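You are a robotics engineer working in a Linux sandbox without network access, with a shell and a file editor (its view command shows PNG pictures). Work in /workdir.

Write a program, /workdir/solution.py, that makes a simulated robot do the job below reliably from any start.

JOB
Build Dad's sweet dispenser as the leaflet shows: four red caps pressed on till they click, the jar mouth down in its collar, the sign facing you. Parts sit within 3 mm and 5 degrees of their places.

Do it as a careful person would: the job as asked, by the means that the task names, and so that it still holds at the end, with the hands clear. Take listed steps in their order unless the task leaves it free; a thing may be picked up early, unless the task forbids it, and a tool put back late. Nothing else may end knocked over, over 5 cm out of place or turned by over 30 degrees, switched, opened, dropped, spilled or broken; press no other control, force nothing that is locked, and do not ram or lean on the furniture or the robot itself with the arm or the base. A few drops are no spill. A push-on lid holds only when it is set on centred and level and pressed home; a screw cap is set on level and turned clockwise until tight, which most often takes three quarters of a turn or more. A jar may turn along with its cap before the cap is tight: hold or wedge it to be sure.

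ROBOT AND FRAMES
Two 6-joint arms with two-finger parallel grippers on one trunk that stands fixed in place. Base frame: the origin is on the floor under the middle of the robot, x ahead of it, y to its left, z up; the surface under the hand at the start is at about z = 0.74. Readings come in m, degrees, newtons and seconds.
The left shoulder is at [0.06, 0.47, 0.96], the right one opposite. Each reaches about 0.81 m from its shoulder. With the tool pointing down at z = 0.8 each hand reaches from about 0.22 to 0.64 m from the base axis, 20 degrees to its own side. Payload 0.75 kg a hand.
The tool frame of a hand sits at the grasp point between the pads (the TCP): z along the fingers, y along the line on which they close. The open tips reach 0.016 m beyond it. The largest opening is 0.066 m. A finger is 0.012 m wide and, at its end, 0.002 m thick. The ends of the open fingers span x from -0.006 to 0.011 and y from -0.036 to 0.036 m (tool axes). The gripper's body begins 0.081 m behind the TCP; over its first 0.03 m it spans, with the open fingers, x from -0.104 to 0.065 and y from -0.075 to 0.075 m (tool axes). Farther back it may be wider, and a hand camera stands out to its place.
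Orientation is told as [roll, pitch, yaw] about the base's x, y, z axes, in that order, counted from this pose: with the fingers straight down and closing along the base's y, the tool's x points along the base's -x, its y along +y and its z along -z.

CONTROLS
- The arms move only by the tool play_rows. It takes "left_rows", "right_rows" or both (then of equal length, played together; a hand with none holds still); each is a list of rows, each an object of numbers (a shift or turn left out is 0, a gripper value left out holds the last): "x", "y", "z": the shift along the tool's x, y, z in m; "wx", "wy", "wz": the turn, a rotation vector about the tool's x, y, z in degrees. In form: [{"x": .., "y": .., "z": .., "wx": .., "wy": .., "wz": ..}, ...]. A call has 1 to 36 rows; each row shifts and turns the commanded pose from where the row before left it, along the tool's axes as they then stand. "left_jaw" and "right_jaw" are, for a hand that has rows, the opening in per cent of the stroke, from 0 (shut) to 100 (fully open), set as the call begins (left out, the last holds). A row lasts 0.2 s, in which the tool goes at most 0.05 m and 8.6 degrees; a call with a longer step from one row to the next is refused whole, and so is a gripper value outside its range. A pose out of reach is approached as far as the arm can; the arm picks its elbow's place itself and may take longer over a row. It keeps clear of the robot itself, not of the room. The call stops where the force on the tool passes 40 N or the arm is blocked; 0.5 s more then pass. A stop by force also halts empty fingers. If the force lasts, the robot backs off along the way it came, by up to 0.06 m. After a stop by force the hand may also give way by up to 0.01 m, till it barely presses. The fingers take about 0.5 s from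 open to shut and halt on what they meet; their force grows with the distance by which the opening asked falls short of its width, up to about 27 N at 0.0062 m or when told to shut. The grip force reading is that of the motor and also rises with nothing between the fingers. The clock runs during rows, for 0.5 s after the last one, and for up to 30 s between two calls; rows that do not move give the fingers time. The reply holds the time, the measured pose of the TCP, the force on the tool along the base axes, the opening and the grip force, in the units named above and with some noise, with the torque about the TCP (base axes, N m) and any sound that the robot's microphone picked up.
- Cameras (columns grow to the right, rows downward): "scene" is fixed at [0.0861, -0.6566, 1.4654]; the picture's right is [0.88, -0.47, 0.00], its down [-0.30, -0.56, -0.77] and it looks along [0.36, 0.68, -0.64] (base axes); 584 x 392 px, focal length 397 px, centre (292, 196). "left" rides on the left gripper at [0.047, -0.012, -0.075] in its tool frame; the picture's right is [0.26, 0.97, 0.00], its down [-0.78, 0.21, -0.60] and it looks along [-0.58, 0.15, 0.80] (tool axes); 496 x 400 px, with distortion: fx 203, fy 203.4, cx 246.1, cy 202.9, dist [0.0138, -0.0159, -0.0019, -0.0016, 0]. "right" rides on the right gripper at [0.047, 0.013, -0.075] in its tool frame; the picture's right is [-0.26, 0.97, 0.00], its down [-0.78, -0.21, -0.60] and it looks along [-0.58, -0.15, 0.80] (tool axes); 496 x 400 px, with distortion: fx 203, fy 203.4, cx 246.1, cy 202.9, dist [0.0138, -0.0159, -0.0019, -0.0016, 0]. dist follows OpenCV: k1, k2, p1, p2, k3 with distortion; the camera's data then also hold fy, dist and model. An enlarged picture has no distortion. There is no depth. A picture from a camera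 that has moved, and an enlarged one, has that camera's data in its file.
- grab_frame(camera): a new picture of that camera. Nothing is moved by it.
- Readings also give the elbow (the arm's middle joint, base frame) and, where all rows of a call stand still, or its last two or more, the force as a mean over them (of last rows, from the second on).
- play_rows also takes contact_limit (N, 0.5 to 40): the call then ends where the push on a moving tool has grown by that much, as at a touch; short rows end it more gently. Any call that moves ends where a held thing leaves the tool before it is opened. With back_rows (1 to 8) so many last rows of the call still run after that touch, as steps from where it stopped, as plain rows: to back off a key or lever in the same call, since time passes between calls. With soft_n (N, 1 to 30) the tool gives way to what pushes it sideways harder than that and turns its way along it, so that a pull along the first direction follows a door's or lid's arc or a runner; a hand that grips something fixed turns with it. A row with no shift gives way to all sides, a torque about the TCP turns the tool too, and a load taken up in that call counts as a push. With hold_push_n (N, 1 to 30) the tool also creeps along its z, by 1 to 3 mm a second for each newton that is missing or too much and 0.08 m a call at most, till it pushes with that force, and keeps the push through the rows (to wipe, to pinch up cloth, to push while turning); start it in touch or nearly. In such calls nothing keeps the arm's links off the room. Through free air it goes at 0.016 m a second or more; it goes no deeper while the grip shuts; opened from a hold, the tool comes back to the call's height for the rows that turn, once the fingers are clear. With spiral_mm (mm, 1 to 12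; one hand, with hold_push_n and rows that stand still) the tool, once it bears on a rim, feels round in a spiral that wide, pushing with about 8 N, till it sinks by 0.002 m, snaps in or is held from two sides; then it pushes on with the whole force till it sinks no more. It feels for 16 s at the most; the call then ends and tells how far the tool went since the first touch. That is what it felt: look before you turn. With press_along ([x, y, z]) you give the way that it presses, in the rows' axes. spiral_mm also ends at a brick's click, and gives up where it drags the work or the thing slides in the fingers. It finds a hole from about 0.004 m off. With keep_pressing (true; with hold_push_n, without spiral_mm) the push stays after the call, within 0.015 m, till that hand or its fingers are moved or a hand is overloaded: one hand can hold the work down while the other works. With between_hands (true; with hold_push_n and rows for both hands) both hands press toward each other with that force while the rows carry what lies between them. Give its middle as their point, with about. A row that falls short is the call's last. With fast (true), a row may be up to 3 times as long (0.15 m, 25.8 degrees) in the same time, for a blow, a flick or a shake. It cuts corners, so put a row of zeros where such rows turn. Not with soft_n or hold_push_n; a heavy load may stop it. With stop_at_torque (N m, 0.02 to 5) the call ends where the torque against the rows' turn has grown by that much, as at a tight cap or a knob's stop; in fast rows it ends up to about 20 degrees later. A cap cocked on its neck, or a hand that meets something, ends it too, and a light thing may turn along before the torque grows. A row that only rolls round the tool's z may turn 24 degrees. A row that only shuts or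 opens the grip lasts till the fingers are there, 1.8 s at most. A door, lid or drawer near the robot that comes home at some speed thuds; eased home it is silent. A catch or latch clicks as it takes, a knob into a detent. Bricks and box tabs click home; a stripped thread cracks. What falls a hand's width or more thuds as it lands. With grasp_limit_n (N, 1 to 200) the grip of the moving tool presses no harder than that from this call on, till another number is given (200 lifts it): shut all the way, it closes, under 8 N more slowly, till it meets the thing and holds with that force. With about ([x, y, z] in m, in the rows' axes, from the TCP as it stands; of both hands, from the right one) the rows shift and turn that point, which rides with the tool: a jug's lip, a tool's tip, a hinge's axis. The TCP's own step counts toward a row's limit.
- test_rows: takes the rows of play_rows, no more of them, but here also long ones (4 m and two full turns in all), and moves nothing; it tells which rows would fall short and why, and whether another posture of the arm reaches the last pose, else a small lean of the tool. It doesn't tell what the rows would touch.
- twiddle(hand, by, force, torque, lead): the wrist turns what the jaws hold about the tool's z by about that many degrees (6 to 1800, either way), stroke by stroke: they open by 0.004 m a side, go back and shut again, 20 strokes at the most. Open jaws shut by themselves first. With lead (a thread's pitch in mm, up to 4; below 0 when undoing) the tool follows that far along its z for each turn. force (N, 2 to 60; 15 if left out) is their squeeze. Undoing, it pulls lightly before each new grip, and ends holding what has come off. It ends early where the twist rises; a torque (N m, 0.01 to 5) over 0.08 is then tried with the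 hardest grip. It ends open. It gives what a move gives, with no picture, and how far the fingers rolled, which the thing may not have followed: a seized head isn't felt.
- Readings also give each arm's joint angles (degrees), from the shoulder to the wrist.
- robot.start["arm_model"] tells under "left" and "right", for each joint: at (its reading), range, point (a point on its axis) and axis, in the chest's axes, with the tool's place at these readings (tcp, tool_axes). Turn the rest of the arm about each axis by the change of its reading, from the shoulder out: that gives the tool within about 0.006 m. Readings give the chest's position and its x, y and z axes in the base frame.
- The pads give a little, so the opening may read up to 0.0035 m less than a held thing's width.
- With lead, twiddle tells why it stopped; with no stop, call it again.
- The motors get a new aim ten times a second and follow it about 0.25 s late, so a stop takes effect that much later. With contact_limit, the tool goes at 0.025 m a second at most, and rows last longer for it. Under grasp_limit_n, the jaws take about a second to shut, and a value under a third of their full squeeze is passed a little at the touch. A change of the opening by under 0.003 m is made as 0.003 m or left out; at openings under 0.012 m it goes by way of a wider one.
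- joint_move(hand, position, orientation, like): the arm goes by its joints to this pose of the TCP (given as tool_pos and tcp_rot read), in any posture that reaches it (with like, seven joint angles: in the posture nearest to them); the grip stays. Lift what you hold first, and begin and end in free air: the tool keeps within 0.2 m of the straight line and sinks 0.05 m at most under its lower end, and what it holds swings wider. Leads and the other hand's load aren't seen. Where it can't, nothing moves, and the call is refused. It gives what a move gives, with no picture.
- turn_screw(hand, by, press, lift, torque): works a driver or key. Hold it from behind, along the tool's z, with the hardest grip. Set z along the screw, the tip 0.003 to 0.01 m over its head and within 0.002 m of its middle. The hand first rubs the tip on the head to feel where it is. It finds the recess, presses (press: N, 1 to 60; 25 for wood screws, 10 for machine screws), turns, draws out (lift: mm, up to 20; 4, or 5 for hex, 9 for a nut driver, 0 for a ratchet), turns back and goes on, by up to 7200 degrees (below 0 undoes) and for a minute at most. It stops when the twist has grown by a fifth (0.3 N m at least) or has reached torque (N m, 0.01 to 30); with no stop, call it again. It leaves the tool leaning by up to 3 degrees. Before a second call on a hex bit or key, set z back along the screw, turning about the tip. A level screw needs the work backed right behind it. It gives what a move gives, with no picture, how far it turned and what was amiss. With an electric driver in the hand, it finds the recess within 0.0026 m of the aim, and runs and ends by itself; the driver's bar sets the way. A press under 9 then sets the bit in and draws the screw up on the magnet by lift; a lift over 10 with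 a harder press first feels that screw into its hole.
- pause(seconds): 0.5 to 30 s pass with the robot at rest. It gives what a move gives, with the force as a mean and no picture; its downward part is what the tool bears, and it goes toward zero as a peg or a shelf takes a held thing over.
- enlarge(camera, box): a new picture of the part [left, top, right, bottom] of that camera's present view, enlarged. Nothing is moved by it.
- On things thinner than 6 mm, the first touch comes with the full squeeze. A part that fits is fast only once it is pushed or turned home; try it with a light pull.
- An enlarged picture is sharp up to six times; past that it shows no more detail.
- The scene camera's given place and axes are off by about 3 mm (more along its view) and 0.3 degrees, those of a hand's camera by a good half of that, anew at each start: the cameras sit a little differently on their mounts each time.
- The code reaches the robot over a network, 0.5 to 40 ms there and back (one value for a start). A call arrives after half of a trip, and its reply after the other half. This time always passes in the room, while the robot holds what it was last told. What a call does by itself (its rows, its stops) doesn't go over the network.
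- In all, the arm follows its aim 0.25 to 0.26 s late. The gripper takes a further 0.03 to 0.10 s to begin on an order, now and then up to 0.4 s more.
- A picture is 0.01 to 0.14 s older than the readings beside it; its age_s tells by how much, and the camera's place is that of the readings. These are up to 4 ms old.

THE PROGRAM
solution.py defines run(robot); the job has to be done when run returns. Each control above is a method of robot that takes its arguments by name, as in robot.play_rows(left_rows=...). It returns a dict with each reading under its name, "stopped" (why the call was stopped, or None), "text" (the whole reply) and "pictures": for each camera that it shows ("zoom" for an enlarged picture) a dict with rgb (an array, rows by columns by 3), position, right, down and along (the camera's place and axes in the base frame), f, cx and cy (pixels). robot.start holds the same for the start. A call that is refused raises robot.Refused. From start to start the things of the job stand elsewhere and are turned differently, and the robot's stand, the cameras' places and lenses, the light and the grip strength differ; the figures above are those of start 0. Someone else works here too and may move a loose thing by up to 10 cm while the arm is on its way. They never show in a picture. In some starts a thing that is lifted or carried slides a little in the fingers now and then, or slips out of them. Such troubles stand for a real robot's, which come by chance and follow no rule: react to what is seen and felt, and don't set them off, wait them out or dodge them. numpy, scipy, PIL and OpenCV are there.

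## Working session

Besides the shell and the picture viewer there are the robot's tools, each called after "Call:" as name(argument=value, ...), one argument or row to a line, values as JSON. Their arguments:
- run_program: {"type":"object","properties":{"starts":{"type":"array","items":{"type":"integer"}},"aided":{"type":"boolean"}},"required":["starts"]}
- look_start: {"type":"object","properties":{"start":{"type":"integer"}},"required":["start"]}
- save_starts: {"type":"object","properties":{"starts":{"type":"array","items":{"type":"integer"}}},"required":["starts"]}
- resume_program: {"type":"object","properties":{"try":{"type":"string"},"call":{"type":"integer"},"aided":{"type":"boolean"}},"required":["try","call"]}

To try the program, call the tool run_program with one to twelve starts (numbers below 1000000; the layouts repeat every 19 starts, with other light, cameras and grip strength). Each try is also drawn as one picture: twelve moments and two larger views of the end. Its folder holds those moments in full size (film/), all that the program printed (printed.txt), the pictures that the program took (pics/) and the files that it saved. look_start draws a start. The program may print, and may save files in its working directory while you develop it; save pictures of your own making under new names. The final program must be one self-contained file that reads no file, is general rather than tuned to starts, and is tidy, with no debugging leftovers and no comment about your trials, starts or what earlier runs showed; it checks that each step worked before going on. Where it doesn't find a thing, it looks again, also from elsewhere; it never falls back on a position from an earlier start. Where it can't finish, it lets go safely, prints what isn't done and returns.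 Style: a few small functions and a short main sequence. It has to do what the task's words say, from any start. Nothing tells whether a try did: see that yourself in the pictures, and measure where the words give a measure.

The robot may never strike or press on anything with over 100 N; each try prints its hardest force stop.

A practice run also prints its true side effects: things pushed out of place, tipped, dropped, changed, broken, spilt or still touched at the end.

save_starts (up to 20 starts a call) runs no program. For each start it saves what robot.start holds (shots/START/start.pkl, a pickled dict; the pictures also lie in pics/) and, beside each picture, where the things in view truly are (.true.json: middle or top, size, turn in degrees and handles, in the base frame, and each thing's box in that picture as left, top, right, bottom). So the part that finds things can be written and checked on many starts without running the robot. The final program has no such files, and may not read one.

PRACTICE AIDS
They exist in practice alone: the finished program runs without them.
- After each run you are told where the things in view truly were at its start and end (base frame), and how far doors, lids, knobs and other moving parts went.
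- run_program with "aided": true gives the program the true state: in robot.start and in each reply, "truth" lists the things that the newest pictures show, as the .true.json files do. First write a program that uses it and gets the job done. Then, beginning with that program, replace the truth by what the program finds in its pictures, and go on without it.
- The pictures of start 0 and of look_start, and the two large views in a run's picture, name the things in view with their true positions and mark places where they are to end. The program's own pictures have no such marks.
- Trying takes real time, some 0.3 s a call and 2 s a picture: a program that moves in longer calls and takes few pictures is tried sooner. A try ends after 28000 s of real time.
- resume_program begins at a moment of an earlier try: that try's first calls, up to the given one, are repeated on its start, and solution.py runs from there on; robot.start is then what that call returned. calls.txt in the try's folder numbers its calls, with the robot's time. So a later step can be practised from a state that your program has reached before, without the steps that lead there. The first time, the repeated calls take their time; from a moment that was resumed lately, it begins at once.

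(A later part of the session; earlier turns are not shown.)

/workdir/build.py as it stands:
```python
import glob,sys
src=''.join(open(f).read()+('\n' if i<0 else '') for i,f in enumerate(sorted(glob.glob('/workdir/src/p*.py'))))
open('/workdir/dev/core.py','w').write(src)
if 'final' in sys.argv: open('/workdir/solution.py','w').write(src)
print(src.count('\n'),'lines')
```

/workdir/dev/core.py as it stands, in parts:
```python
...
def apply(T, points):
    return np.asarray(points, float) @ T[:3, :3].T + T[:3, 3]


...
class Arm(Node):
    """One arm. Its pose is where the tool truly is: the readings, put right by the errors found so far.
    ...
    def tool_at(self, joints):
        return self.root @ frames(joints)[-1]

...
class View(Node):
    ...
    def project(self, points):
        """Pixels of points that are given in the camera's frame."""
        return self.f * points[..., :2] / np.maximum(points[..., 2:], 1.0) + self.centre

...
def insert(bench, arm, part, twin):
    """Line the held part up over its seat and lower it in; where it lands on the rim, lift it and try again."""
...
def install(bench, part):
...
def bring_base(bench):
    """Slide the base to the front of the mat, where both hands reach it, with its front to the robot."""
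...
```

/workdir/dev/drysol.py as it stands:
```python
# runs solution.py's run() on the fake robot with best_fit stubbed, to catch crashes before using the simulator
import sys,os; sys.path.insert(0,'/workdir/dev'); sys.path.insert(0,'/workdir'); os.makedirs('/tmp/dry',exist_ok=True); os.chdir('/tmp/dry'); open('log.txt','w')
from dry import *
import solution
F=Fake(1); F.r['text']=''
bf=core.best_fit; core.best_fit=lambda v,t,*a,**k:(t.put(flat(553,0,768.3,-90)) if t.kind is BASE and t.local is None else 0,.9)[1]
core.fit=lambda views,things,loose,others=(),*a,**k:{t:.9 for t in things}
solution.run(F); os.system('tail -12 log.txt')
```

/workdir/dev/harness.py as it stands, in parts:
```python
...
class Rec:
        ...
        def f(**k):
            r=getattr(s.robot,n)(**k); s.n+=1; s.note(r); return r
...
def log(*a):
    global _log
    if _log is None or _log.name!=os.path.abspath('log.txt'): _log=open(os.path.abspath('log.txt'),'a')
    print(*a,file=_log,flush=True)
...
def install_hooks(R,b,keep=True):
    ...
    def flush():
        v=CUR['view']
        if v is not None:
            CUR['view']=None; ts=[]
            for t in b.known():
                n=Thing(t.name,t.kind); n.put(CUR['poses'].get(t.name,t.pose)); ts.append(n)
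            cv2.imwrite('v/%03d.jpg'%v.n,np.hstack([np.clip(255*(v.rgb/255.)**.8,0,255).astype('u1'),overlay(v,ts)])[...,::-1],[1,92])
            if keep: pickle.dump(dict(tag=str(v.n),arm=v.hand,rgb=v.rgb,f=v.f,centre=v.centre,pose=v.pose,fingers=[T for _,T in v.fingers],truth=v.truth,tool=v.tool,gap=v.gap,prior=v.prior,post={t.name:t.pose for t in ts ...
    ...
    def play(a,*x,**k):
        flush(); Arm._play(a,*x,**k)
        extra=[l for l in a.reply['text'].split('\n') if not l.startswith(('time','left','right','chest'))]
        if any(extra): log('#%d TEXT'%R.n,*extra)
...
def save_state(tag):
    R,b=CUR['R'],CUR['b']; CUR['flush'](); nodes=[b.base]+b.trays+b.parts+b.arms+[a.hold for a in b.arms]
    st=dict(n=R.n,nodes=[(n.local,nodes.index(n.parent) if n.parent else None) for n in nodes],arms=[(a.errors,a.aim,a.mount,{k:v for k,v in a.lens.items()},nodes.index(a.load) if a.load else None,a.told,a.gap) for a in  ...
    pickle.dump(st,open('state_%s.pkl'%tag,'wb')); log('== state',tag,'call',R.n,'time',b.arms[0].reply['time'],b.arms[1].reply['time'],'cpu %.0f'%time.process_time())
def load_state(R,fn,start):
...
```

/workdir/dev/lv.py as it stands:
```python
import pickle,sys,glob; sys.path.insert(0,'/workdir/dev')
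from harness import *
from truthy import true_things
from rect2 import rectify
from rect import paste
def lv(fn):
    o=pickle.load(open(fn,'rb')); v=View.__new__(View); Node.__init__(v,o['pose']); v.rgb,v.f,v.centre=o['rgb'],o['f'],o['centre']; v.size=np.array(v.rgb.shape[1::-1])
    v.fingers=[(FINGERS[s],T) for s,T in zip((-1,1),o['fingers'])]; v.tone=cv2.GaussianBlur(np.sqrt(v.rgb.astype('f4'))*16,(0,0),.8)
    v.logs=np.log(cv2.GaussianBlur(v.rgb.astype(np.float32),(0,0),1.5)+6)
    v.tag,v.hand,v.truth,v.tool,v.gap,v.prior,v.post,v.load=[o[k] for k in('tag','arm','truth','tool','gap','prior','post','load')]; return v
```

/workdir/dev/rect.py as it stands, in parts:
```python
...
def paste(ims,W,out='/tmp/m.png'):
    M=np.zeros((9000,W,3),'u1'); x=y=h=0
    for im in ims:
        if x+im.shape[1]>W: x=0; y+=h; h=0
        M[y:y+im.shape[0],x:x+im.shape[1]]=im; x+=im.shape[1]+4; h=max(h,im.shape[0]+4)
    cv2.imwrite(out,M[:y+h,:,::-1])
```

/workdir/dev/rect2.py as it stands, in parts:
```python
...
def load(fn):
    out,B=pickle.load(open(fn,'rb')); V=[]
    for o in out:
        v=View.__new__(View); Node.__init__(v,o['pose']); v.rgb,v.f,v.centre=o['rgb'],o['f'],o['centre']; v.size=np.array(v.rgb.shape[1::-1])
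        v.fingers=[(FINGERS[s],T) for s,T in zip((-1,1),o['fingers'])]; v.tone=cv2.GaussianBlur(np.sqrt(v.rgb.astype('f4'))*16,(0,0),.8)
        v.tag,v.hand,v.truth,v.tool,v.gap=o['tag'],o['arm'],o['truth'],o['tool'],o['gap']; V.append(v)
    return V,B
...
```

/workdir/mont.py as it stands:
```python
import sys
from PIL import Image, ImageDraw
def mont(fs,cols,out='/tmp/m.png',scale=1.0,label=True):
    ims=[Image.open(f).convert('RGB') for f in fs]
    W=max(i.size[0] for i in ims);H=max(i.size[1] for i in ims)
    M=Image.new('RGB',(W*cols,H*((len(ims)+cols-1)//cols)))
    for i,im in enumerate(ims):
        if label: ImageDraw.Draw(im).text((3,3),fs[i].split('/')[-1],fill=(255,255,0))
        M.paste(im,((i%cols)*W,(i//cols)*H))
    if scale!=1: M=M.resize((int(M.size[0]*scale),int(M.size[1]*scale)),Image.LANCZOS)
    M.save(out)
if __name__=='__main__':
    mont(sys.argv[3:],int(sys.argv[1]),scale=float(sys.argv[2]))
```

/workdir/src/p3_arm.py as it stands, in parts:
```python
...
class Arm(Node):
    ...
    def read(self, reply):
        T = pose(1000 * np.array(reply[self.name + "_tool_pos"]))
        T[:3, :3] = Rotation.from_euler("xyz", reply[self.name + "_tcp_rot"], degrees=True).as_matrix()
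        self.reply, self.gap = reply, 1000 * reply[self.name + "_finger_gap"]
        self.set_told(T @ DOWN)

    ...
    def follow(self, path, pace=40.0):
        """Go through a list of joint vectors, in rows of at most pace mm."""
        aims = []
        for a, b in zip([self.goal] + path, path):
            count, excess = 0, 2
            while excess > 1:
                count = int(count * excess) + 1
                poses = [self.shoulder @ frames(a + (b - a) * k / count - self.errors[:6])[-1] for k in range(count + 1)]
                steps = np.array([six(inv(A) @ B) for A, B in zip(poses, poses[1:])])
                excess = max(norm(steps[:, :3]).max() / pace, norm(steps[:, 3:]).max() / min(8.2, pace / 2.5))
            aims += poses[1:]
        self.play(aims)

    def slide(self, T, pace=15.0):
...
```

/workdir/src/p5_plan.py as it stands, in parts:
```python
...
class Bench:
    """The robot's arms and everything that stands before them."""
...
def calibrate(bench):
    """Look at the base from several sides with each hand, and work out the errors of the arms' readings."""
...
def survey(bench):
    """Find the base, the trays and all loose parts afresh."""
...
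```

```bash
cd /workdir && cat runs/019_start5/log.txt
```

```text
seen [-1.49  2.92  1.69 -0.5  -0.09 -0.05] told [-0.69  1.89  0.37 -0.28 -0.09 -0.03]
seen [ 2.59  1.2   0.65 -0.2   0.3   0.53] told [ 0.63  0.2   0.28 -0.04  0.08  0.19]
seen [-0.9   1.24 -0.26 -0.48  0.03 -0.33] told [-0.87  0.89  0.36 -0.16 -0.   -0.15]
seen [-0.65  0.24  0.45  0.16 -0.15 -0.06] told [-0.59  1.    0.02 -0.   -0.08  0.03]
seen [ 0.03 -0.19  0.12  0.06  0.11 -0.28] told [-0.17  0.08 -0.02  0.02 -0.   -0.07]
seen [ 0.36  3.23  0.79 -0.63 -0.18 -0.11] told [ 0.52  1.42  0.63 -0.25  0.02 -0.01]
seen [-0.84  1.39  0.93 -0.39 -0.11  0.23] told [ 0.18 -0.13  0.53 -0.1  -0.    0.13]
seen [ 2.76  1.2   2.58 -0.12  0.29 -0.36] told [ 0.49  1.05  0.68 -0.13  0.07 -0.03]
seen [-0.19 -0.59 -0.48  0.08 -0.17  0.49] told [ 0.25 -0.08  0.07  0.05 -0.02  0.07]
seen [-1.4   4.05 -0.98 -0.52 -0.18 -0.21] told [-1.01  1.9  -0.3  -0.17 -0.08  0.02]
seen [ 1.49  0.36 -1.01 -0.23  0.23 -0.68] told [ 0.29  0.11 -0.37 -0.07  0.04 -0.17]
seen [ 0.68  3.33 -0.19 -0.54  0.36 -0.11] told [ 0.16  1.72  0.26 -0.17  0.1  -0.01]
seen [ 1.17  1.46 -0.4  -0.55 -0.04  0.66] told [ 1.01  1.   -0.52 -0.25  0.01  0.33]
seen [-3.7   3.33 -0.74 -0.37 -0.79 -0.16] told [-1.15  1.29 -0.05 -0.14 -0.19 -0.02]
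seen [ 0.55 -1.03 -0.28  0.29  0.05  0.2 ] told [ 0.58 -0.36 -0.05  0.09  0.05  0.03]
[0.68 0.69 1.21 0.93 0.6  1.25 0.65 0.62 0.85 1.74 2.07 0.72 0.75 1.02]
[-1.53  0.3  -0.66  4.02 -1.45 -3.31  2.28 -1.72 -2.67 -0.05 -0.07 -0.   -1.72  0.03  2.98  0.3   0.36 -0.05]
[-0.39  0.23 -0.74  0.65  1.67 -0.67  0.02  0.74 -0.23  0.1   0.17 -0.    1.72 -0.04  3.8  -0.2   0.48 -0.02]
== state cal call 66 time 49.5 95.0 cpu 18
```

```bash
cd /workdir && python3 - <<'E'
s=open('src/p3_arm.py').read()
s=s.replace('''        """Go through a list of joint vectors, in rows of at most pace mm."""''','''        """Go through a list of joint vectors, in rows of at most pace mm, and come to rest."""''')
s=s.replace("        self.play(aims)\n","        self.play(aims + aims[-1:] * (4 if pace > 20 else 2))\n")
open('src/p3_arm.py','w').write(s)
E
cat > solution.py <<'E'
import sys; sys.path.insert(0,'/workdir/dev')
from harness import *
def retry(b,f):
    for k in range(3):
        try: return f()
        except Lost as e: log(repr(e)); survey(b)
def run(robot):
    R=Rec(robot); b=Bench(R); install_hooks(R,b)
    try:
        log(calibrate(b)); [log(a.errors) for a in b.arms]; survey(b)
        save_state('survey'); retry(b,lambda:bring_base(b)); save_state('base')
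        for k,p in enumerate(b.parts[:7]): retry(b,lambda:install(b,p)); save_state(str(k))
    except Exception as e: log(traceback.format_exc()[-700:]); print(repr(e))
    CUR['flush']()
E
python3 build.py; python3 dev/drysol.py | tail -5 | cut -c1-200
```

```text
1418 lines
  File "/workdir/dev/core.py", line 1026, in survey
    raise Stuck("the %s is not to be found" % missing[0].name)
core.Stuck: the drum is not to be found

Stuck('the drum is not to be found')
```

Call:
run_program(
  starts=[1],
  aided=true,
)

```text
start 1: the program ran to its end; ended at 163 s after 64 calls; force stops 0; side effects: none; picture: runs/020_start1/film.png
truly, at the start (base frame, m): oak dispenser base middle [0.553, 0.0, 0.759], turned -90.0 degrees; sweet chute middle [0.545, 0.225, 0.765], turned -90.0 degrees; grooved side board middle [0.545, 0.34, 0.816], turned -90.0 degrees; grooved side board middle [0.545, 0.41, 0.816], turned -90.0 degrees; dosing drum middle [0.399, 0.257, 0.773], turned -90.0 degrees; dispenser panel middle [0.58, -0.27, 0.78], turned -90.0 degrees; acrylic pane middle [0.58, -0.362, 0.78], turned -90.0 degrees; collared top plate middle [0.402, -0.218, 0.759], turned 30.0 degrees; upturned glass jar middle [0.419, -0.362, 0.793], turned -16.0 degrees; sweet dish middle [0.383, 0.409, 0.755], turned -122.0 degrees; chalkboard sign middle [0.58, -0.178, 0.773], turned -90.0 degrees; dowel cap middle [0.51, -0.162, 0.754], turned -90.0 degrees; dowel cap middle [0.483, -0.322, 0.754], turned -179.0 degrees; dowel cap middle [0.51, -0.222, 0.754], turned -90.0 degrees; dowel cap middle [0.51, -0.282, 0.754], turned -90.0 degrees; fittings tray middle [0.475, -0.27, 0.751], turned -90.0 degrees
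truly, at the end (base frame, m): oak dispenser base middle [0.551, -0.002, 0.759], turned -90.0 degrees; sweet chute middle [0.545, 0.225, 0.765], turned -90.0 degrees; grooved side board middle [0.545, 0.34, 0.816], turned -90.0 degrees; grooved side board middle [0.545, 0.41, 0.816], turned -90.0 degrees; dosing drum middle [0.399, 0.257, 0.773], turned -90.0 degrees; dispenser panel middle [0.58, -0.27, 0.78], turned -90.0 degrees; acrylic pane middle [0.58, -0.362, 0.78], turned -90.0 degrees; collared top plate middle [0.402, -0.218, 0.759], turned 30.0 degrees; upturned glass jar middle [0.419, -0.362, 0.793], turned -16.0 degrees; sweet dish middle [0.383, 0.409, 0.755], turned -122.0 degrees; chalkboard sign middle [0.58, -0.178, 0.773], turned -90.0 degrees; dowel cap middle [0.51, -0.162, 0.754], turned -90.0 degrees; dowel cap middle [0.483, -0.322, 0.754], turned -179.0 degrees; dowel cap middle [0.51, -0.222, 0.754], turned -90.0 degrees; dowel cap middle [0.51, -0.282, 0.754], turned -90.0 degrees; sweet dispenser leaflet middle [0.784, 0.034, 0.873], turned -98.0 degrees
Stuck('something is in the way of the right hand')
```

```bash
cd /workdir && grep -v " find " runs/020_start1/log.txt | cut -c1-170
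```

```text
[0.7 2.1 1.6 1.6 1.4 1.4 2.7 1.7 0.9 0.6 0.8 0.7 1.  1. ]
[ 0.2  0.  -0.5 -0.8 -1.3  1.3 -2.1 -0.2 -1.6  0.  -0.4  0.   0.5  0.1  5.1  0.1  0.8  0. ]
[ 0.3  0.2  0.1 -1.  -1.8  2.7  0.6  0.8 -1.5  0.4 -0.1  0.  -0.5 -0.1  2.2 -0.2  0.1  0. ]
== state survey call 56 time 144.8 131.8 cpu 34
#56 plan drag right 12.9 49 [   0.     5.6    2.5 -104.1 -104.1  -37.9] [395.9  15.  768.3  -0.    0.  -90.2]
ambda>
    save_state('survey'); retry(b,lambda:bring_base(b)); save_state('base')
                                         ~~~~~~~~~~^^^
  File "/workdir/dev/core.py", line 1417, in bring_base
    drag(bench, move)
    ~~~~^^^^^^^^^^^^^
  File "/workdir/dev/core.py", line 1380, in drag
    grasp(bench, arm, base, move.grip, gap)
    ~~~~~^^^^^^^^^^^^^^^^^^^^^^^^^^^^^^^^^^
  File "/workdir/dev/core.py", line 1239, in grasp
    reach_in(arm, thing.pose @ grip.tool, away)
    ~~~~~~~~^^^^^^^^^^^^^^^^^^^^^^^^^^^^^^^^^^^
  File "/workdir/dev/core.py", line 1220, in reach_in
    raise Stuck("something is in the way of the %s hand" % arm.name)
core.Stuck: something is in the way of the right hand
```

```bash
cd /workdir && tail -10 runs/020_start1/calls.txt; ls runs/020_start1/v | tail -3; ls runs/020_start1/ runs/020_start1/film; python3 mont.py 1 1 $(ls runs/020_start1/v/*.jpg | tail -1)
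```

```text
55 144.8 s play_rows
56 144.8 s enlarge
57 150.2 s play_rows
58 156.6 s play_rows
59 156.6 s enlarge
60 158.2 s play_rows
61 159.6 s play_rows
62 160.4 s play_rows
63 161.2 s play_rows
64 163.5 s play_rows
056.pkl
059.jpg
059.pkl
runs/020_start1/:
calls.txt
film
film.png
log.txt
pics
printed.txt
solution.py
state_survey.pkl
v

runs/020_start1/film:
00_0s.png
01_16s.png
02_23s.png
03_39s.png
04_55s.png
05_63s.png
06_80s.png
07_87s.png
08_110s.png
09_140s.png
10_150s.png
11_163s.png
```

View /tmp/m.png

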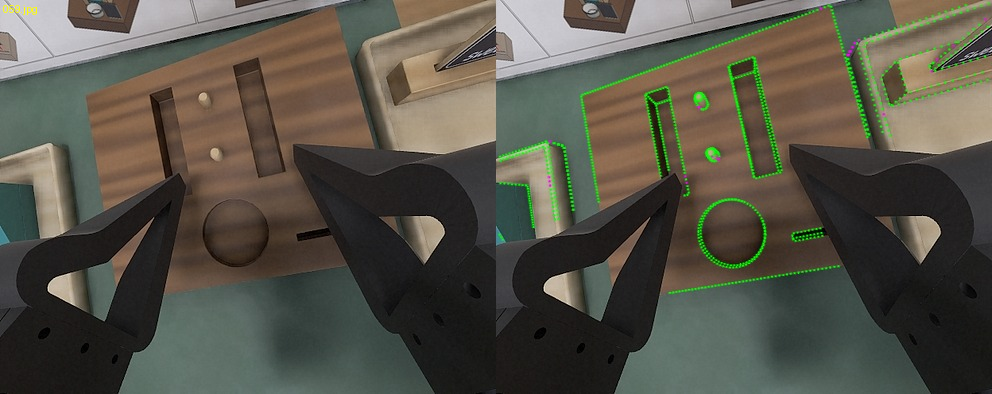

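```bash
cd /workdir/dev && cat > /tmp/t.py <<'E'
import sys; sys.path.insert(0,'/workdir/dev')
from lv import *
def fov(v,s=4,half=60):
    out=[]
    for (shape,T) in v.fingers:
        c=v.project(apply(T,TIP)); im=cv2.resize(np.clip(255*(v.rgb/255.)**.6,0,255).astype('u1'),None,fx=s,fy=s,interpolation=cv2.INTER_CUBIC)
        for a,b,_,_ in shape.adds[0].edges:
            p,q=[tuple(((v.project(apply(T,x))+.5)*s*16).astype(int)) for x in(a,b)]; cv2.line(im,p,q,(0,255,0),1,cv2.LINE_AA,4)
        x,y=((c-half)*s).astype(int); out.append(im[max(y,0):y+2*half*s,max(x,0):x+2*half*s])
    return out
paste(fov(lv('/workdir/runs/020_start1/v/059.pkl'),half=40,s=6)+fov(lv('/workdir/runs/016_start1/v/046.pkl'),half=40,s=6),1000)
E
python3 /tmp/t.py; cat fitfinger.py
```

```text
import sys,pickle,glob; sys.path.insert(0,'/workdir/dev')
from kin import *
from rect import paste
from scipy.optimize import least_squares
np.set_printoptions(precision=2,suppress=True,linewidth=200)
def corners(p,gap,s):
    xa,xb,b0,b1,ca,cb,d0,d1,zt=p; g=gap/2
    return np.array([(x,s*(g+y),z) for z,xs,ys in[(zt,(xa,xb),(b0,b1)),(-40,(ca,cb),(d0,d1))] for x in xs for y in ys],float)
V=[]
for i,fn in enumerate(sorted(glob.glob('runs/012_*/log.pkl'))):
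    for n,k,r in pickle.load(open(fn,'rb')):
        if 'left_tool_pos' in r: last=r
        if n=='enlarge':
            h=k['camera']; v=View(r['pictures']['zoom']); m=inv(read_T(last,h))@v.told; gap=last[h+'_finger_gap']*1000
            g=cv2.GaussianBlur(v.rgb.astype('f4'),(0,0),.8); dark=((g.max(2)<72)&(g[...,0]-g[...,2]<14)&(g[...,1]-g[...,0]<8)).astype('u1')
            dark=cv2.morphologyEx(dark,cv2.MORPH_OPEN,np.ones((3,3)))
            cs=[c[:,0] for c in cv2.findContours(dark,cv2.RETR_EXTERNAL,cv2.CHAIN_APPROX_NONE)[0] if len(c)>400]; c=np.vstack(cs).astype(float)
            tips=v.project(apply(inv(m),[(2,s*gap/2,16) for s in(-1,1)])); d=np.min([norm(c-t) for t in tips],0)
            c=c[(d<(85 if gap<30 else 110))&v.inside(c)][::2]
            V.append((2*i+(h=='right'),v,m,gap,c))
def sd(poly,c):
    h=ConvexHull(poly); return (c@h.equations[:,:2].T+h.equations[:,2]).max(1)
def res(z):
    out=[]
    for k,v,m,gap,c in V:
        C=inv(m)@pose(z[18+6*k:21+6*k],z[21+6*k:24+6*k])
        out.append(np.min([sd(v.project(apply(C,corners(z[9*j:9*j+9],gap,s))),c) for j,s in enumerate((-1,1))],0)+.5)
    o=z[18:].reshape(-1,6)
    return np.r_[np.concatenate(out),(o/[1.5,1.5,1.5,.15,.15,.15]).ravel()*3,(z[:18]-z0[:18])/5]
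z0=np.r_[[-4,7,0,2,-22,25,3,22,16]*2,np.zeros(24)]
s=least_squares(res,z0,loss='soft_l1',f_scale=1); z=s.x; print(z[:9],z[9:18],z[18:].reshape(-1,6),np.percentile(np.abs(s.fun),[50,90]),sep='\n')
ims=[]
for k,v,m,gap,c in V:
    im=np.clip(255*(v.rgb/255.)**.6,0,255).astype('u1'); C=inv(m)@pose(z[18+6*k:21+6*k],z[21+6*k:24+6*k])
    for j,sg in enumerate((-1,1)):
        px=v.project(apply(C,corners(z[9*j:9*j+9],gap,sg))); cv2.polylines(im,[np.round(px[ConvexHull(px).vertices]*16).astype('i4')],True,(0,255,0),1,cv2.LINE_AA,4)
    ims.append(im)
paste([ims[i] for i in(0,4,7)],1510)
```

View /tmp/m.png

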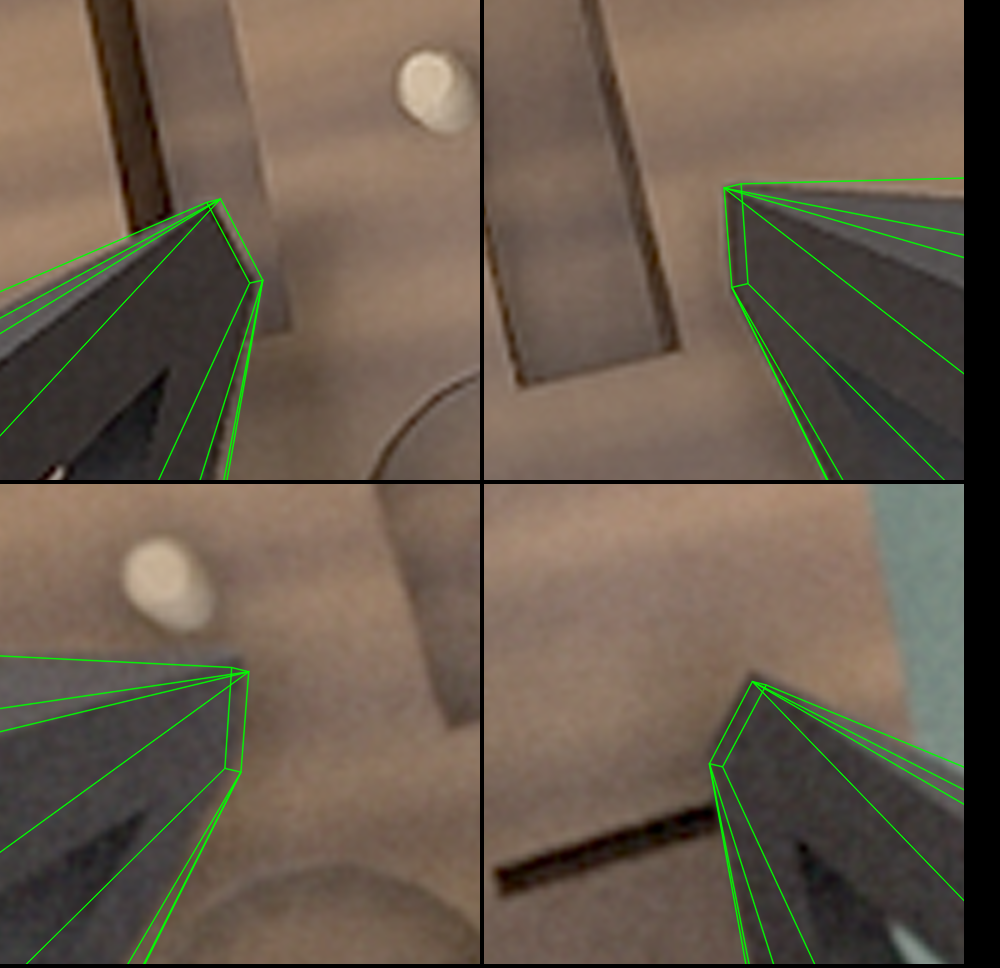

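```bash
cd /workdir && python3 - <<'E'
s=open('dev/harness.py').read()
s=s.replace('''        flush(); Arm._play(a,*x,**k)
''','''        flush(); p0,g0,j0=a.pose,a.tool_at(a.goal),a.goal
        try: Arm._play(a,*x,**k)
        finally:
            g=a.tool_at(a.goal); print('#%d %s rows %d cmd'%(R.n,a.name[0],len(x[0])),(g-g0)[:3,3],'got',(a.pose-p0)[:3,3],'lag',(a.pose-g)[:3,3],'dq',a.joints-a.goal,'gap %.1f'%a.gap,'F',np.array(a.reply[a.name+'_contact_force']),k or '',file=open('moves.txt','a'))
            CUR.setdefault('moves',[]).append((R.n,a.name,j0,a.goal,a.joints,len(x[0]),a.load and a.load.name)); pickle.dump(CUR['moves'],open('moves.pkl','wb'))
''')
open('dev/harness.py','w').write(s)
E
cat > solution.py <<'E'
import sys; sys.path.insert(0,'/workdir/dev')
from harness import *
def retry(b,f):
    for k in range(3):
        try: return f()
        except Lost as e: log(repr(e)); survey(b)
        except Stuck as e: log(repr(e))
def run(robot):
    R=Rec(robot); b=load_state(R,'/workdir/runs/020_start1/state_survey.pkl',1); install_hooks(R,b)
    try:
        retry(b,lambda:bring_base(b)); save_state('base')
        for k,p in enumerate(b.parts[:3]): retry(b,lambda:install(b,p)); save_state(str(k))
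    except Exception as e: log(traceback.format_exc()[-700:]); print(repr(e))
    CUR['flush']()
E
```

```text
(no output)
```

Call:
resume_program(
  try="runs/020_start1",
  call=56,
  aided=true,
)

```text
start 1: the program ran to its end; ended at 466 s after 229 calls; force stops 0; side effects: none; picture: runs/021_start1/film.png
truly, at the start (base frame, m): oak dispenser base middle [0.553, 0.0, 0.759], turned -90.0 degrees; sweet chute middle [0.545, 0.225, 0.765], turned -90.0 degrees; grooved side board middle [0.545, 0.34, 0.816], turned -90.0 degrees; grooved side board middle [0.545, 0.41, 0.816], turned -90.0 degrees; dosing drum middle [0.399, 0.257, 0.773], turned -90.0 degrees; dispenser panel middle [0.58, -0.27, 0.78], turned -90.0 degrees; acrylic pane middle [0.58, -0.362, 0.78], turned -90.0 degrees; collared top plate middle [0.402, -0.218, 0.759], turned 30.0 degrees; upturned glass jar middle [0.419, -0.362, 0.793], turned -16.0 degrees; sweet dish middle [0.383, 0.409, 0.755], turned -122.0 degrees; chalkboard sign middle [0.58, -0.178, 0.773], turned -90.0 degrees; dowel cap middle [0.51, -0.162, 0.754], turned -90.0 degrees; dowel cap middle [0.483, -0.322, 0.754], turned -179.0 degrees; dowel cap middle [0.51, -0.222, 0.754], turned -90.0 degrees; dowel cap middle [0.51, -0.282, 0.754], turned -90.0 degrees; fittings tray middle [0.475, -0.27, 0.751], turned -90.0 degrees
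truly, at the end (base frame, m): oak dispenser base middle [0.39, 0.02, 0.759], turned -89.0 degrees; sweet chute middle [0.415, 0.02, 0.789], turned -90.0 degrees; grooved side board middle [0.415, 0.054, 0.824], turned -90.0 degrees; grooved side board middle [0.415, -0.014, 0.824], turned 90.0 degrees; dosing drum middle [0.394, 0.257, 0.773], turned -89.0 degrees; dispenser panel middle [0.578, -0.272, 0.78], turned -90.0 degrees; acrylic pane middle [0.578, -0.363, 0.78], turned -90.0 degrees; collared top plate middle [0.4, -0.22, 0.759], turned 30.0 degrees; upturned glass jar middle [0.417, -0.364, 0.793], turned -16.0 degrees; sweet dish middle [0.375, 0.408, 0.755], turned -121.0 degrees; chalkboard sign middle [0.577, -0.18, 0.773], turned -90.0 degrees; dowel cap middle [0.508, -0.164, 0.754], turned -90.0 degrees; dowel cap middle [0.481, -0.324, 0.754], turned -179.0 degrees; dowel cap middle [0.508, -0.224, 0.754], turned -90.0 degrees; dowel cap middle [0.508, -0.284, 0.754], turned -90.0 degrees; woodwork tray middle [0.468, 0.31, 0.759], turned -89.0 degrees
```

```bash
cd /workdir && grep -v " find " runs/021_start1/log.txt | cut -c1-150; head -32 runs/021_start1/moves.txt | cut -c1-190
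```

```text
#56 plan drag right 12.9 49 [   0.     5.6    2.5 -104.1 -104.1  -37.9] [395.9  15.  768.3  -0.    0.  -90.2]
Stuck('something is in the way of the right hand')
#64 plan drag right 13.4 49 [   0.     5.6    2.5 -104.1 -104.1  -37.9] [395.9  15.  768.3   0.    0.  -90.2]
Stuck('something is in the way of the right hand')
#72 plan drag right 12.3 49 [   0.     5.6    2.5 -104.1 -104.1  -37.9] [395.9  15.  768.3   0.    0.  -90.2]
#79 grasp base [-0.2 -1.9 -6.9  0.1  0.3  0.1]
#80  gap 49.2 49 [-3.9  1.2  4.7]
#82  drag True [438.3  -9.9 769.9  -0.3   0.1 -93.8] [-42.4  24.9  -0. ] 3.6 [ 29.  -25.6  -1.1] 49.2
#87 plan drag right 1.5 49 [   0.    -4.9    6.3 -122.  -122.   -10.7] [395.9  15.  768.3   0.   -0.  -90.2]
#93 grasp base [ 0.3 -1.9 -1.9  0.3  0.2 -0.1]
#94  gap 49.2 49 [0.5 0.8 1.2]
#96  drag True [427.9  -3.1 770.   -0.3  -0.  -93. ] [-32.1  18.1  -0. ] 2.8 [ 31.4 -19.    0.8] 49.2
#101 plan drag left 1.1 49 [   0.    -4.9    6.3 -122.  -122.   -10.7] [395.9  15.  768.3   0.   -0.  -90.2]
#108 grasp base [-1.9  0.7 -1.1  0.2 -0.2  0.4]
#109  gap 49.2 49 [-1.9  0.2  0.5]
#111  drag True [402.4  14.6 769.3  -0.2   0.3 -90.9] [-6.5  0.4 -0. ] 0.7 [ 5.8 -0.7 -0.4] 49.2
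#113  drag True [400.8  16.6 769.4  -0.1   0.3 -90.1] [-4.9 -1.6 -0. ] -0.2 [ 8.1  0.7 -0.4] 49.2
#115  drag True [403.7  17.4 769.2   0.1   0.3 -89.9] [-7.8 -2.4 -0. ] -0.4 [10.9  2.7 -0.4] 49.2
#117  drag True [400.7  18.3 769.3  -0.2   0.4 -89.3] [-4.8 -3.3 -0. ] -0.9 [14.1  5.3 -0.4] 49.2
#119  drag True [399.4  18.6 769.4  -0.2   0.4 -89.5] [-3.5 -3.6 -0. ] -0.8 [16.6  8.3 -0.3] 49.2
#121  drag True [394.8  17.8 769.3  -0.2   0.4 -89.6] [ 1.1 -2.8 -0. ] -0.6 [15.  10.4 -0.2] 49.2
== state base call 126 time 254.6 225.3 cpu 9
#126 plan chute left True 0.5 [   0.     3.1   22.3 -122.  -122.   -10.7]
Stuck('something is in the way of the left hand')
#131 plan chute left True 0.4 [   0.     3.1   22.3 -122.  -122.   -10.7]
#137 grasp chute [ 1.5  0.1 -0.7 -0.3  0.3 -0.2]
#138  gap 47.3 48 [ 1.5 -0.   1. ]
#141  watch [9.9 9.7] [-0.3  1.3  0.5 -0.2 -0.4  0.1] [-0.3  0.3 -0.2 -0.1 -0.2 -0. ]
#142   lower 22.5 [ 0.7  3.2 25.7  0.5 -0.3  0.1]
#143   lower 17.5 [-0.   1.7 18.3 -0.  -0.   0.3]
#144   lower 13.5 [-0.6  0.9 14.4 -0.  -0.1  0.2]
#145  watch [9.9 9.8] [-0.1 -0.   0.1  0.   0.1  0. ] [-0.3  0.2 -0.2  0.2  0.1  0. ]
#146   lower 11.0 [ 0.2  1.1 12.5 -0.  -0.3  0.2]
#147   lower 5.5 [-0.8  0.6  4.6 -0.2  0.1  0. ]
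#148   lower -3.0 [ 0.1  1.1  0.6 -0.   0.  -0.2]
#153 inspect chute [9.4 9.9] [-0.6 -0.6  0.4 -0.2 -0.  -0.3]
== state 0 call 153 time 291.0 225.3 cpu 10
#153 plan right side board left True 4.1 [   0.     4.9   82.3  122.  -122.    10.7]
#159 grasp right side board [-0.3 -0.2 -5.3 -0.1 -0.7 -0.2]
#160  gap 17.5 17.8 [ 1.2 -0.2  5.1]
#164  watch [8.9 9.6 9.8] [ 0.5  2.9  1.5  2.1  0.1 -0.1] [-1.   0.1 -2.2  0.   0.5 -0. ]
#165   lower 27.0 [ 0.9  3.1 15.8  0.6 -0.7 -0.2]
#166   lower 22.0 [ 0.9  3.  15.9  0.5 -0.6 -0.2]
#167   lower 18.0 [ 1.3 -0.3 16.5  0.2 -0.2  0.3]
#168  watch [9.2 9.8 9.7] [ 0.6  0.8 -0.   0.6 -0.4 -0. ] [ 0.9 -0.3  1.7  0.  -0.4 -0. ]
#169   lower 15.5 [ 2.6 -3.8 15.9 -0.   0.3  0.3]
#170   lower 10.0 [ 2.7 -4.1 14.8 -0.3  0.1  0.3]
#171   lower 32.0 [ 3.1 -1.3 26.9  0.  -0.5  0.6]
#172   lower 27.0 [-0.3 -1.1 29.9 -0.   0.2  0.1]
#173   lower 22.0 [-0.1 -1.  24.7 -0.1  0.4 -0.2]
#174   lower 18.0 [ 0.9 -0.5 24.7 -0.   0.2 -0.2]
#175  watch [8.9 9.8 9.7] [-0.6  0.2 -0.   0.1  0.4 -0.1] [-0.1  0.2 -0.   0.2 -0.1 -0. ]
#176   lower 15.5 [-2.6 -3.6 25.3 -0.7  0.9  0.3]
#177   lower 10.0 [-1.2 -2.3 14.7 -0.4  0.4  0.1]
#178   lower 32.0 [ 2.7  1.9 22.5  0.5 -0.7  0.1]
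#179   lower 27.0 [-1.   0.4 24.8  0.  -0.1  0.1]
#180   lower 22.0 [-1.1  0.2 22.1  0.   0.  -0. ]
#181   lower 18.0 [-0.3  1.4 17.   0.1 -0.1 -0.2]
#182  watch [9.  9.8 9.7] [ 0.1  0.2  0.   0.1 -0.   0.1] [-0.2 -0.1 -0.   0.1  0.   0. ]
#183   lower 15.5 [ 0.1  0.6 14.7 -0.1  0.1 -0.4]
#184   lower 10.0 [ 0.9  0.5 15.2 -0.1 -0.1 -0.4]
#185   lower 32.0 [ 2.6  2.  26.7  0.4 -0.6  0.2]
#186   lower 27.0 [ 0.3  0.3 27.6  0.1 -0.2  0.1]
#187   lower 22.0 [-2.4 -1.4 28.2 -0.3  0.5 -0.1]
#188   lower 18.0 [-1.2 -1.1 19.4 -0.3  0.4 -0.3]
#189  watch [9.1 9.7 9.7] [ 0.   0.4  0.   0.3 -0.   0. ] [ 0.2  0.   0.1 -0.   0.   0. ]
#190   lower 15.5 [-1.4 -1.2 19.2 -0.1  0.5 -0.3]
#191   lower 10.0 [ 1.3 -3.4 16.1 -0.6  0.2  0.5]
#192   lower 32.0 [ 3.9  0.9 23.8  0.1 -0.8  0.5]
#193   lower 27.0 [ 3.   1.3 24.4  0.2 -0.7  0. ]
#194   lower 22.0 [-1.4  0.1 25.2  0.   0.3 -0.1]
#195   lower 18.0 [-2.6 -1.  21.1 -0.2  0.7 -0.3]
#196  watch [9.1 9.8 9.8] [-0.7 -0.3 -0.1 -0.2  0.6 -0.2] [-0.1 -0.3  0.   0.   0.   0. ]
#197   lower 15.5 [ 0.1 -2.3 24.3 -0.4  0.6 -0.1]
#198   lower 10.0 [ 1.1 -1.5 12.2  0.1 -0.   0.1]
#199   lower 2.0 [-0.3 -2.9  7.4 -0.1  0.2  0. ]
#200   lower 32.0 [ 2.6 -0.9 22.8  0.5 -0.7  0.6]
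#201   lower 27.0 [ 1.8 -2.  22.6  0.1 -0.3  0.4]
#202   lower 22.0 [ 0.7 -1.6 23.1 -0.1  0.2 -0.1]
#203   lower 18.0 [ 0.2  1.3 19.3  0.2 -0.  -0.4]
#204  watch [9.1 9.8 9.8] [ 0.1  0.6 -0.1  0.5 -0.2 -0.2] [-0.4  0.2 -0.6  0.  -0.  -0. ]
#205   lower 15.5 [-2.3 -0.1 17.6  0.   0.3 -0.1]
#206   lower 10.0 [-1.8 -1.7 14.7 -0.7  0.3  0.2]
#207   lower 32.0 [ 1.9  2.  23.  -0.  -0.7  0.5]
#208   lower 27.0 [-0.4  2.1 29.1  0.  -0.2 -0.2]
#209   lower 22.0 [-2.4 -0.8 27.4 -0.3  0.5 -0.2]
#210   lower 18.0 [-1.  -0.3 22.9 -0.2  0.3 -0.3]
#211  watch [9.2 9.8 9.7] [ 0.3  1.7 -0.   1.3 -0.1  0.1] [ 0.4 -0.1  0.4 -0.   0.   0. ]
#212   lower 15.5 [-1.3 -3.  18.9  0.1  0.6 -0.2]
#213   lower 10.0 [ 2.4 -4.2 15.  -0.2  0.1  0.3]
#214   lower 32.0 [ 3.6  1.6 21.3  0.4 -0.9  0.3]
#215   lower 27.0 [ 0.8 -0.2 28.1 -0.2 -0.   0.2]
#216   lower 22.0 [-0.6 -0.9 28.4 -0.3  0.3  0.1]
#217   lower 18.0 [-2.6 -1.  26.2 -0.3  0.7 -0. ]
#218  watch [9.1 9.7 9.7] [-0.6 -0.3 -0.1 -0.2  0.4 -0. ] [-0.1  0.2 -0.  -0.   0.   0. ]
#219   lower 15.5 [ 0.1  0.7 17.   0.   0.1 -0.2]
#220   lower 10.0 [ 1.2 -1.1  9.6  0.1 -0.  -0.1]
#221   lower 2.0 [ 1.1 -1.3  2.5  0.2 -0.2 -0.1]
#222   lower -3.0 [ 0.4 -1.7  2.4  0.1 -0.  -0.1]
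#227 inspect right side board [9.2 9.8 9.2] [-0.6 -0.3  2.1  0.   0.   0.1]
== state 1 call 227 time 387.0 225.3 cpu 13
#227 plan left side board left True 0.3 [   0.     1.    83.4 -122.   122.    10.7]
Stuck('something is in the way of the left hand')
#232 plan left side board left True 0.3 [   0.     1.    83.4 -122.   122.    10.7]
#239 grasp left side board [ 0.5 -2.3  0.2 -0.2 -0.1  0.1]
#240  gap 17.5 17.8 [-0.2 -1.2 -0.5]
#243  watch [8.9 9.2 9.7 9.4] [-0.1  2.8 -0.9  1.7  0.5 -0. ] [ 0.6 -0.7  0.1  0.1 -0.1 -0. ]
#244   lower 27.0 [-2.2  5.1 27.8  0.4  0.3  0.2]
#245   lower 22.0 [ 1.9  2.9 25.8  0.3 -0.2  0.2]
#246   lower 18.0 [ 1.9  0.1 18.   0.2 -0.5  0.1]
#247  watch [8.6 9.2 7.9 9. ] [ 0.5  0.2 -0.1  0.3 -0.2 -0.2] [-0.   0.6  0.   0.1 -0.  -0.7]
#248   lower 15.5 [-1.1 -3.  14.2 -0.3  0.3  0. ]
#249   lower 10.0 [ 0.5  0.  13.3  0.1  0.2 -0.4]
#250   lower 32.0 [-3.8 -4.5 16.5 -0.9  1.2  0. ]
#251   lower 27.0 [ 2.  -0.3 25.3  0.  -0.  -0.2]
#252   lower 22.0 [ 2.1 -0.3 25.4 -0.1 -0.1 -0.3]
#253   lower 18.0 [ 2.1  1.7 20.6  0.4 -0.5  0. ]
#254  watch [8.9 9.4 9.6 8.7] [-0.1 -1.4  0.1 -1.   0.1  0.1] [-0.1 -0.3  0.1  0.1 -0.2  0.2]
#255   lower 15.5 [-1.9  0.7 15.2 -0.4  0.3 -0.1]
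#256   lower 10.0 [-0.3  2.6 13.4  0.3 -0.3  0.4]
#257   lower 32.0 [-4.6 -1.5 23.9 -0.4  0.9  0.8]
#258   lower 27.0 [ 0.7 -0.4 28.5 -0.1 -0.2  0.2]
#259   lower 22.0 [ 1.7  1.4 29.2  0.3 -0.4 -0.3]
#260   lower 18.0 [ 2.1  3.7 27.8  0.7 -0.6 -0.4]
#261  watch [8.7 9.  8.7 9. ] [ 0.  -0.2  0.1 -0.2 -0.1  0.2] [ 0.3  0.2  0.  -0.  -0.  -0. ]
#262   lower 15.5 [ 1.7  4.  17.4  0.7 -0.6  0.1]
#263   lower 10.0 [ 0.4  1.  13.1  0.3 -0.1  0.1]
#264   lower 32.0 [-4.6 -7.9 16.2 -1.3  1.6  0.4]
#265   lower 27.0 [ 0.8 -3.4 21.8 -0.6  0.6 -0.4]
#266   lower 22.0 [ 1.6  3.2 24.9  0.4 -0.5 -0.1]
#267   lower 18.0 [ 1.5  3.7 23.9  0.6 -0.6 -0. ]
#268  watch [8.3 9.3 6.9 8.9] [ 0.3  1.7  0.   1.2 -0.3 -0. ] [-0.2 -0.2 -0.2 -0.   0.1 -0.1]
#269   lower 15.5 [ 1.7 -0.1 23.8  0.5 -0.8  0.3]
#270   lower 10.0 [ 0.2 -0.8 10.7 -0.   0.1  0. ]
#271   lower 2.0 [ 0.7  0.2  5.3  0.1  0.1 -0.1]
#272   lower 32.0 [-3.4 -3.9 15.6 -1.   1.3  0.2]
#273   lower 27.0 [ 1.   0.1 28.7 -0.1  0.2 -0.3]
#274   lower 22.0 [ 1.1  2.7 24.6  0.4 -0.4 -0.3]
#275   lower 18.0 [ 0.5  2.1 22.   0.4 -0.4  0.1]
#276  watch [8.7 8.9 7.6 8.8] [ 0.5  1.1  0.1  1.  -0.5  0.4] [ 0.3  0.3  0.1  0.  -0.  -0.2]
#277   lower 15.5 [-0.  -0.7 23.   0.3 -0.3  0.5]
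#278   lower 10.0 [-0.3 -1.2 10.8 -0.1  0.2  0.3]
#279   lower 2.0 [-0.1 -0.8  2.9 -0.2  0.4  0.3]
#280   lower -3.0 [ 0.6 -0.3  2.3 -0.1  0.2  0.3]
#285 inspect left side board [9.1 7.4 8.5 8.9] [ 0.5 -1.1  1.9 -0.8  0.2  0.3]
== state 2 call 285 time 466.5 225.3 cpu 15
#57 l rows 21 cmd [-129.2  362.9   34.5] got [-128.3  365.7   36.3] lag [0.9 2.8 1.8] dq [ 2.1 -0.5  0.  -1.4 -0.5  2.7] gap 66.0 F [ 5.3 -1.8  3.9] 
#58 r rows 29 cmd [ 260.5  428.1 -311.5] got [ 264.1  419.1 -318.9] lag [ 3.6 -9.1 -7.4] dq [-0.6  0.4  0.6 -0.6  0.2  0.6] gap 66.0 F [-11.6 -15.1   2.7] 
#60 r rows 3 cmd [0. 0. 0.] got [0.2 1.  0.3] lag [ 0.4 -0.1  0.3] dq [ 0.   0.1 -0.1 -0.1  0.1 -0.1] gap 61.0 F [-11.2 -15.6   3.6] {'right_jaw': 92.42424242424242}
#61 r rows 4 cmd [ 13.    9.9 -12. ] got [ 10.1  14.  -13.1] lag [-2.6  4.  -0.8] dq [ 0.4  0.7 -1.2  0.2  0.6 -0.9] gap 61.0 F [-15.2 -18.2   4.2] 
#62 r rows 4 cmd [ 14.6  -4.1 -13.6] got [10.7 -4.7 -9.8] lag [-3.9 -0.7  3.8] dq [ 0.2 -2.1  3.6 -0.5 -1.1  1.1] gap 61.0 F [-14.8 -17.5   3.4] 
#63 r rows 3 cmd [ 8.4  0.6 -9.2] got [ 0.5  0.5 -1. ] lag [-7.9 -0.2  8.2] dq [ 0.5 -4.3  7.2 -1.1 -2.1  2.3] gap 61.0 F [-14.6 -18.1   4.1] 
#64 r rows 9 cmd [-47.2  -0.1  55.5] got [-42.7  -7.   42.3] lag [-3.3 -7.1 -4.9] dq [-0.1 -1.1  3.  -0.4 -0.8  0.8] gap 61.0 F [11.7 15.7 -4.7] 
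#65 r rows 3 cmd [0. 0. 0.] got [ 0.2 -0.2  0.3] lag [ 0.2 -0.2  0.3] dq [ 0.   0.  -0.1 -0.2  0.2  0. ] gap 66.0 F [-1.  -1.5 -0.4] {'right_jaw': 100.0}
#66 r rows 6 cmd [ 17.5   7.6 -11.5] got [11.3 13.6  2.8] lag [-6.2  6.1 14.3] dq [ 0.7 -2.3  1.9 -0.1 -0.7  0.9] gap 66.0 F [-4.7 -4.9  1.5] 
#68 r rows 3 cmd [0. 0. 0.] got [0.3 0.3 0.4] lag [ 0.8 -0.2  0.3] dq [-0.   0.1 -0.2 -0.2  0.1  0. ] gap 61.0 F [ -8.9 -12.2   2.3] {'right_jaw': 92.42424242424242}
#69 r rows 5 cmd [ 21.5  -7.8 -33.8] got [ 22.   -8.7 -33.9] lag [ 1.3 -1.1  0.2] dq [-0.1  0.1 -0.1 -0.1  0.1  0.1] gap 61.0 F [-13.2 -17.7   3.8] 
#70 r rows 4 cmd [ 10.6   1.2 -14.6] got [  8.1   1.4 -12.1] lag [-2.5  0.3  2.4] dq [ 0.2 -0.8  1.2 -0.4 -0.   0.7] gap 61.0 F [-14.4 -17.9   4. ] 
#71 r rows 3 cmd [ 7.  -0.2 -7.8] got [ 2.5  1.5 -0.1] lag [-4.5  1.8  7.8] dq [ 0.4 -3.   4.9 -1.  -2.   1.9] gap 61.0 F [3.9 7.2 1.3] 
#72 r rows 9 cmd [-43.8   0.9  54.8] got [-40.2  -5.9  40. ] lag [-0.9 -5.1 -7.1] dq [-0.1  0.3  0.6 -0.2  0.3 -0.1] gap 61.0 F [12.  16.7 -4.8] 
#73 r rows 3 cmd [0. 0. 0.] got [-0.  -0.2  0.2] lag [-0.  -0.2  0.2] dq [ 0.  -0.1  0.1 -0.2 -0.   0.1] gap 66.0 F [ 0.1 -2.4  0.4] {'right_jaw': 100.0}
#74 r rows 6 cmd [12.1  4.2 -8.5] got [6.9 6.9 4.4] lag [-5.3  2.7 12.9] dq [ 0.5 -2.3  2.2 -0.1 -0.5  0.9] gap 66.0 F [-10.2 -12.8   2.1] 
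#76 r rows 3 cmd [0. 0. 0.] got [0.  0.9 0.5] lag [0.3 0.4 0.2] dq [ 0.   0.  -0.  -0.1 -0.1  0. ] gap 61.0 F [ -7.9 -10.4   2.6] {'right_jaw': 92.42424242424242}
#77 r rows 5 cmd [ 20.3  -4.2 -32.6] got [ 21.5  -3.4 -32.9] lag [ 1.5  1.3 -0.1] dq [-0.1  0.4 -0.7  0.3 -0.1 -0.5] gap 61.0 F [-12.9 -15.8   3.2] 
#78 r rows 4 cmd [ 10.3  -1.2 -14.3] got [  9.7   0.5 -14.4] lag [-0.6  1.7 -0.2] dq [ 0.2  0.3 -0.6 -0.2  0.2  0.2] gap 61.0 F [-14.1 -17.7   4.2] 
#79 r rows 3 cmd [ 5.  -1.7 -5.3] got [0.5 0.2 0. ] lag [-4.5  1.9  5.3] dq [ 0.5 -1.7  2.6 -0.8 -0.7  1.3] gap 61.0 F [-7.  -6.2  2.6] 
#80 r rows 3 cmd [0. 0. 0.] got [ 0.6 -0.7 -0.6] lag [-3.9  1.2  4.7] dq [ 0.4 -1.6  2.4 -0.5 -0.6  1. ] gap 49.2 F [-4.5 -4.4  4.2] {'right_jaw': 0.0}
#81 r rows 24 cmd [-162.2   21.2    4.1] got [-129.4   -5.2   -1.5] lag [ 28.9 -25.2  -1. ] dq [-3.3 -0.3  1.3 -1.9 -0.2  1.9] gap 49.2 F [11.2  5.9  0. ] 
#83 r rows 5 cmd [ 29.  -25.6  -1.1] got [-5.6  3.4 -0.3] lag [-5.6  3.4 -0.3] dq [ 0.7 -0.4  1.  -1.  -0.8  1. ] gap 49.2 F [ 6.3 15.3 -0.2] 
#84 r rows 3 cmd [0. 0. 0.] got [-0.2 -0.5  0.1] lag [-5.8  2.9 -0.2] dq [ 0.7 -0.4  1.1 -0.8 -0.7  0.8] gap 61.2 F [-2.  -4.3  0.8] {'right_jaw': 92.42424242424242}
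#85 r rows 9 cmd [-45.5   4.9  44.8] got [-37.2  -2.8  38.6] lag [ 2.4 -4.8 -6.4] dq [-0.3  0.6  0.3 -0.6  0.   0.2] gap 61.2 F [ 6.5 12.4 -5.9] 
#86 r rows 3 cmd [0. 0. 0.] got [ 0.  -0.4  0.4] lag [ 0.  -0.4  0.4] dq [ 0.   0.  -0.1  0.1  0.3 -0.1] gap 66.0 F [-1.7 -3.3  0.8] {'right_jaw': 100.0}
#88 r rows 10 cmd [36.4  2.7  3.4] got [30.   5.1 12.5] lag [-6.4  2.4  9.1] dq [ 0.5 -2.3  2.6  0.3 -1.5 -0. ] gap 66.0 F [-11.1 -15.1   0.3] 
#90 r rows 3 cmd [0. 0. 0.] got [-0.3  0.4 -0. ] lag [0.1 0.1 0.1] dq [ 0.   0.  -0.1 -0.   0.1  0.1] gap 61.0 F [ -8.3 -11.4   0.8] {'right_jaw': 92.42424242424242}
#91 r rows 5 cmd [ 10.8  -2.2 -29.4] got [ 10.   -1.7 -30.1] lag [-0.6  0.6 -0.6] dq [ 0.   0.3 -0.6  0.3  0.5 -0. ] gap 61.0 F [-11.  -14.2   2.2] 
#92 r rows 3 cmd [  2.9  -0.8 -12.7] got [  3.2  -0.  -10.9] lag [0.3 0.8 1.8] dq [-0.   0.1 -0.5  0.1  0.4 -0.1] gap 61.0 F [-7.1 -8.3  1.9] 
#93 r rows 3 cmd [ 0.9 -0.8 -8.7] got [ 0.9  1.1 -6.9] lag [0.  1.9 1.9] dq [ 0.1 -0.1 -0.2 -0.  -0.  -0. ] gap 61.0 F [-6.  -7.6  1.6] 
#94 r rows 3 cmd [0. 0. 0.] got [ 0.5 -1.1 -0.7] lag [0.5 0.8 1.2] dq [ 0.   0.1 -0.3 -0.1  0.1 -0.1] gap 49.2 F [2.1 3.6 6.2] {'right_jaw': 0.0}
```

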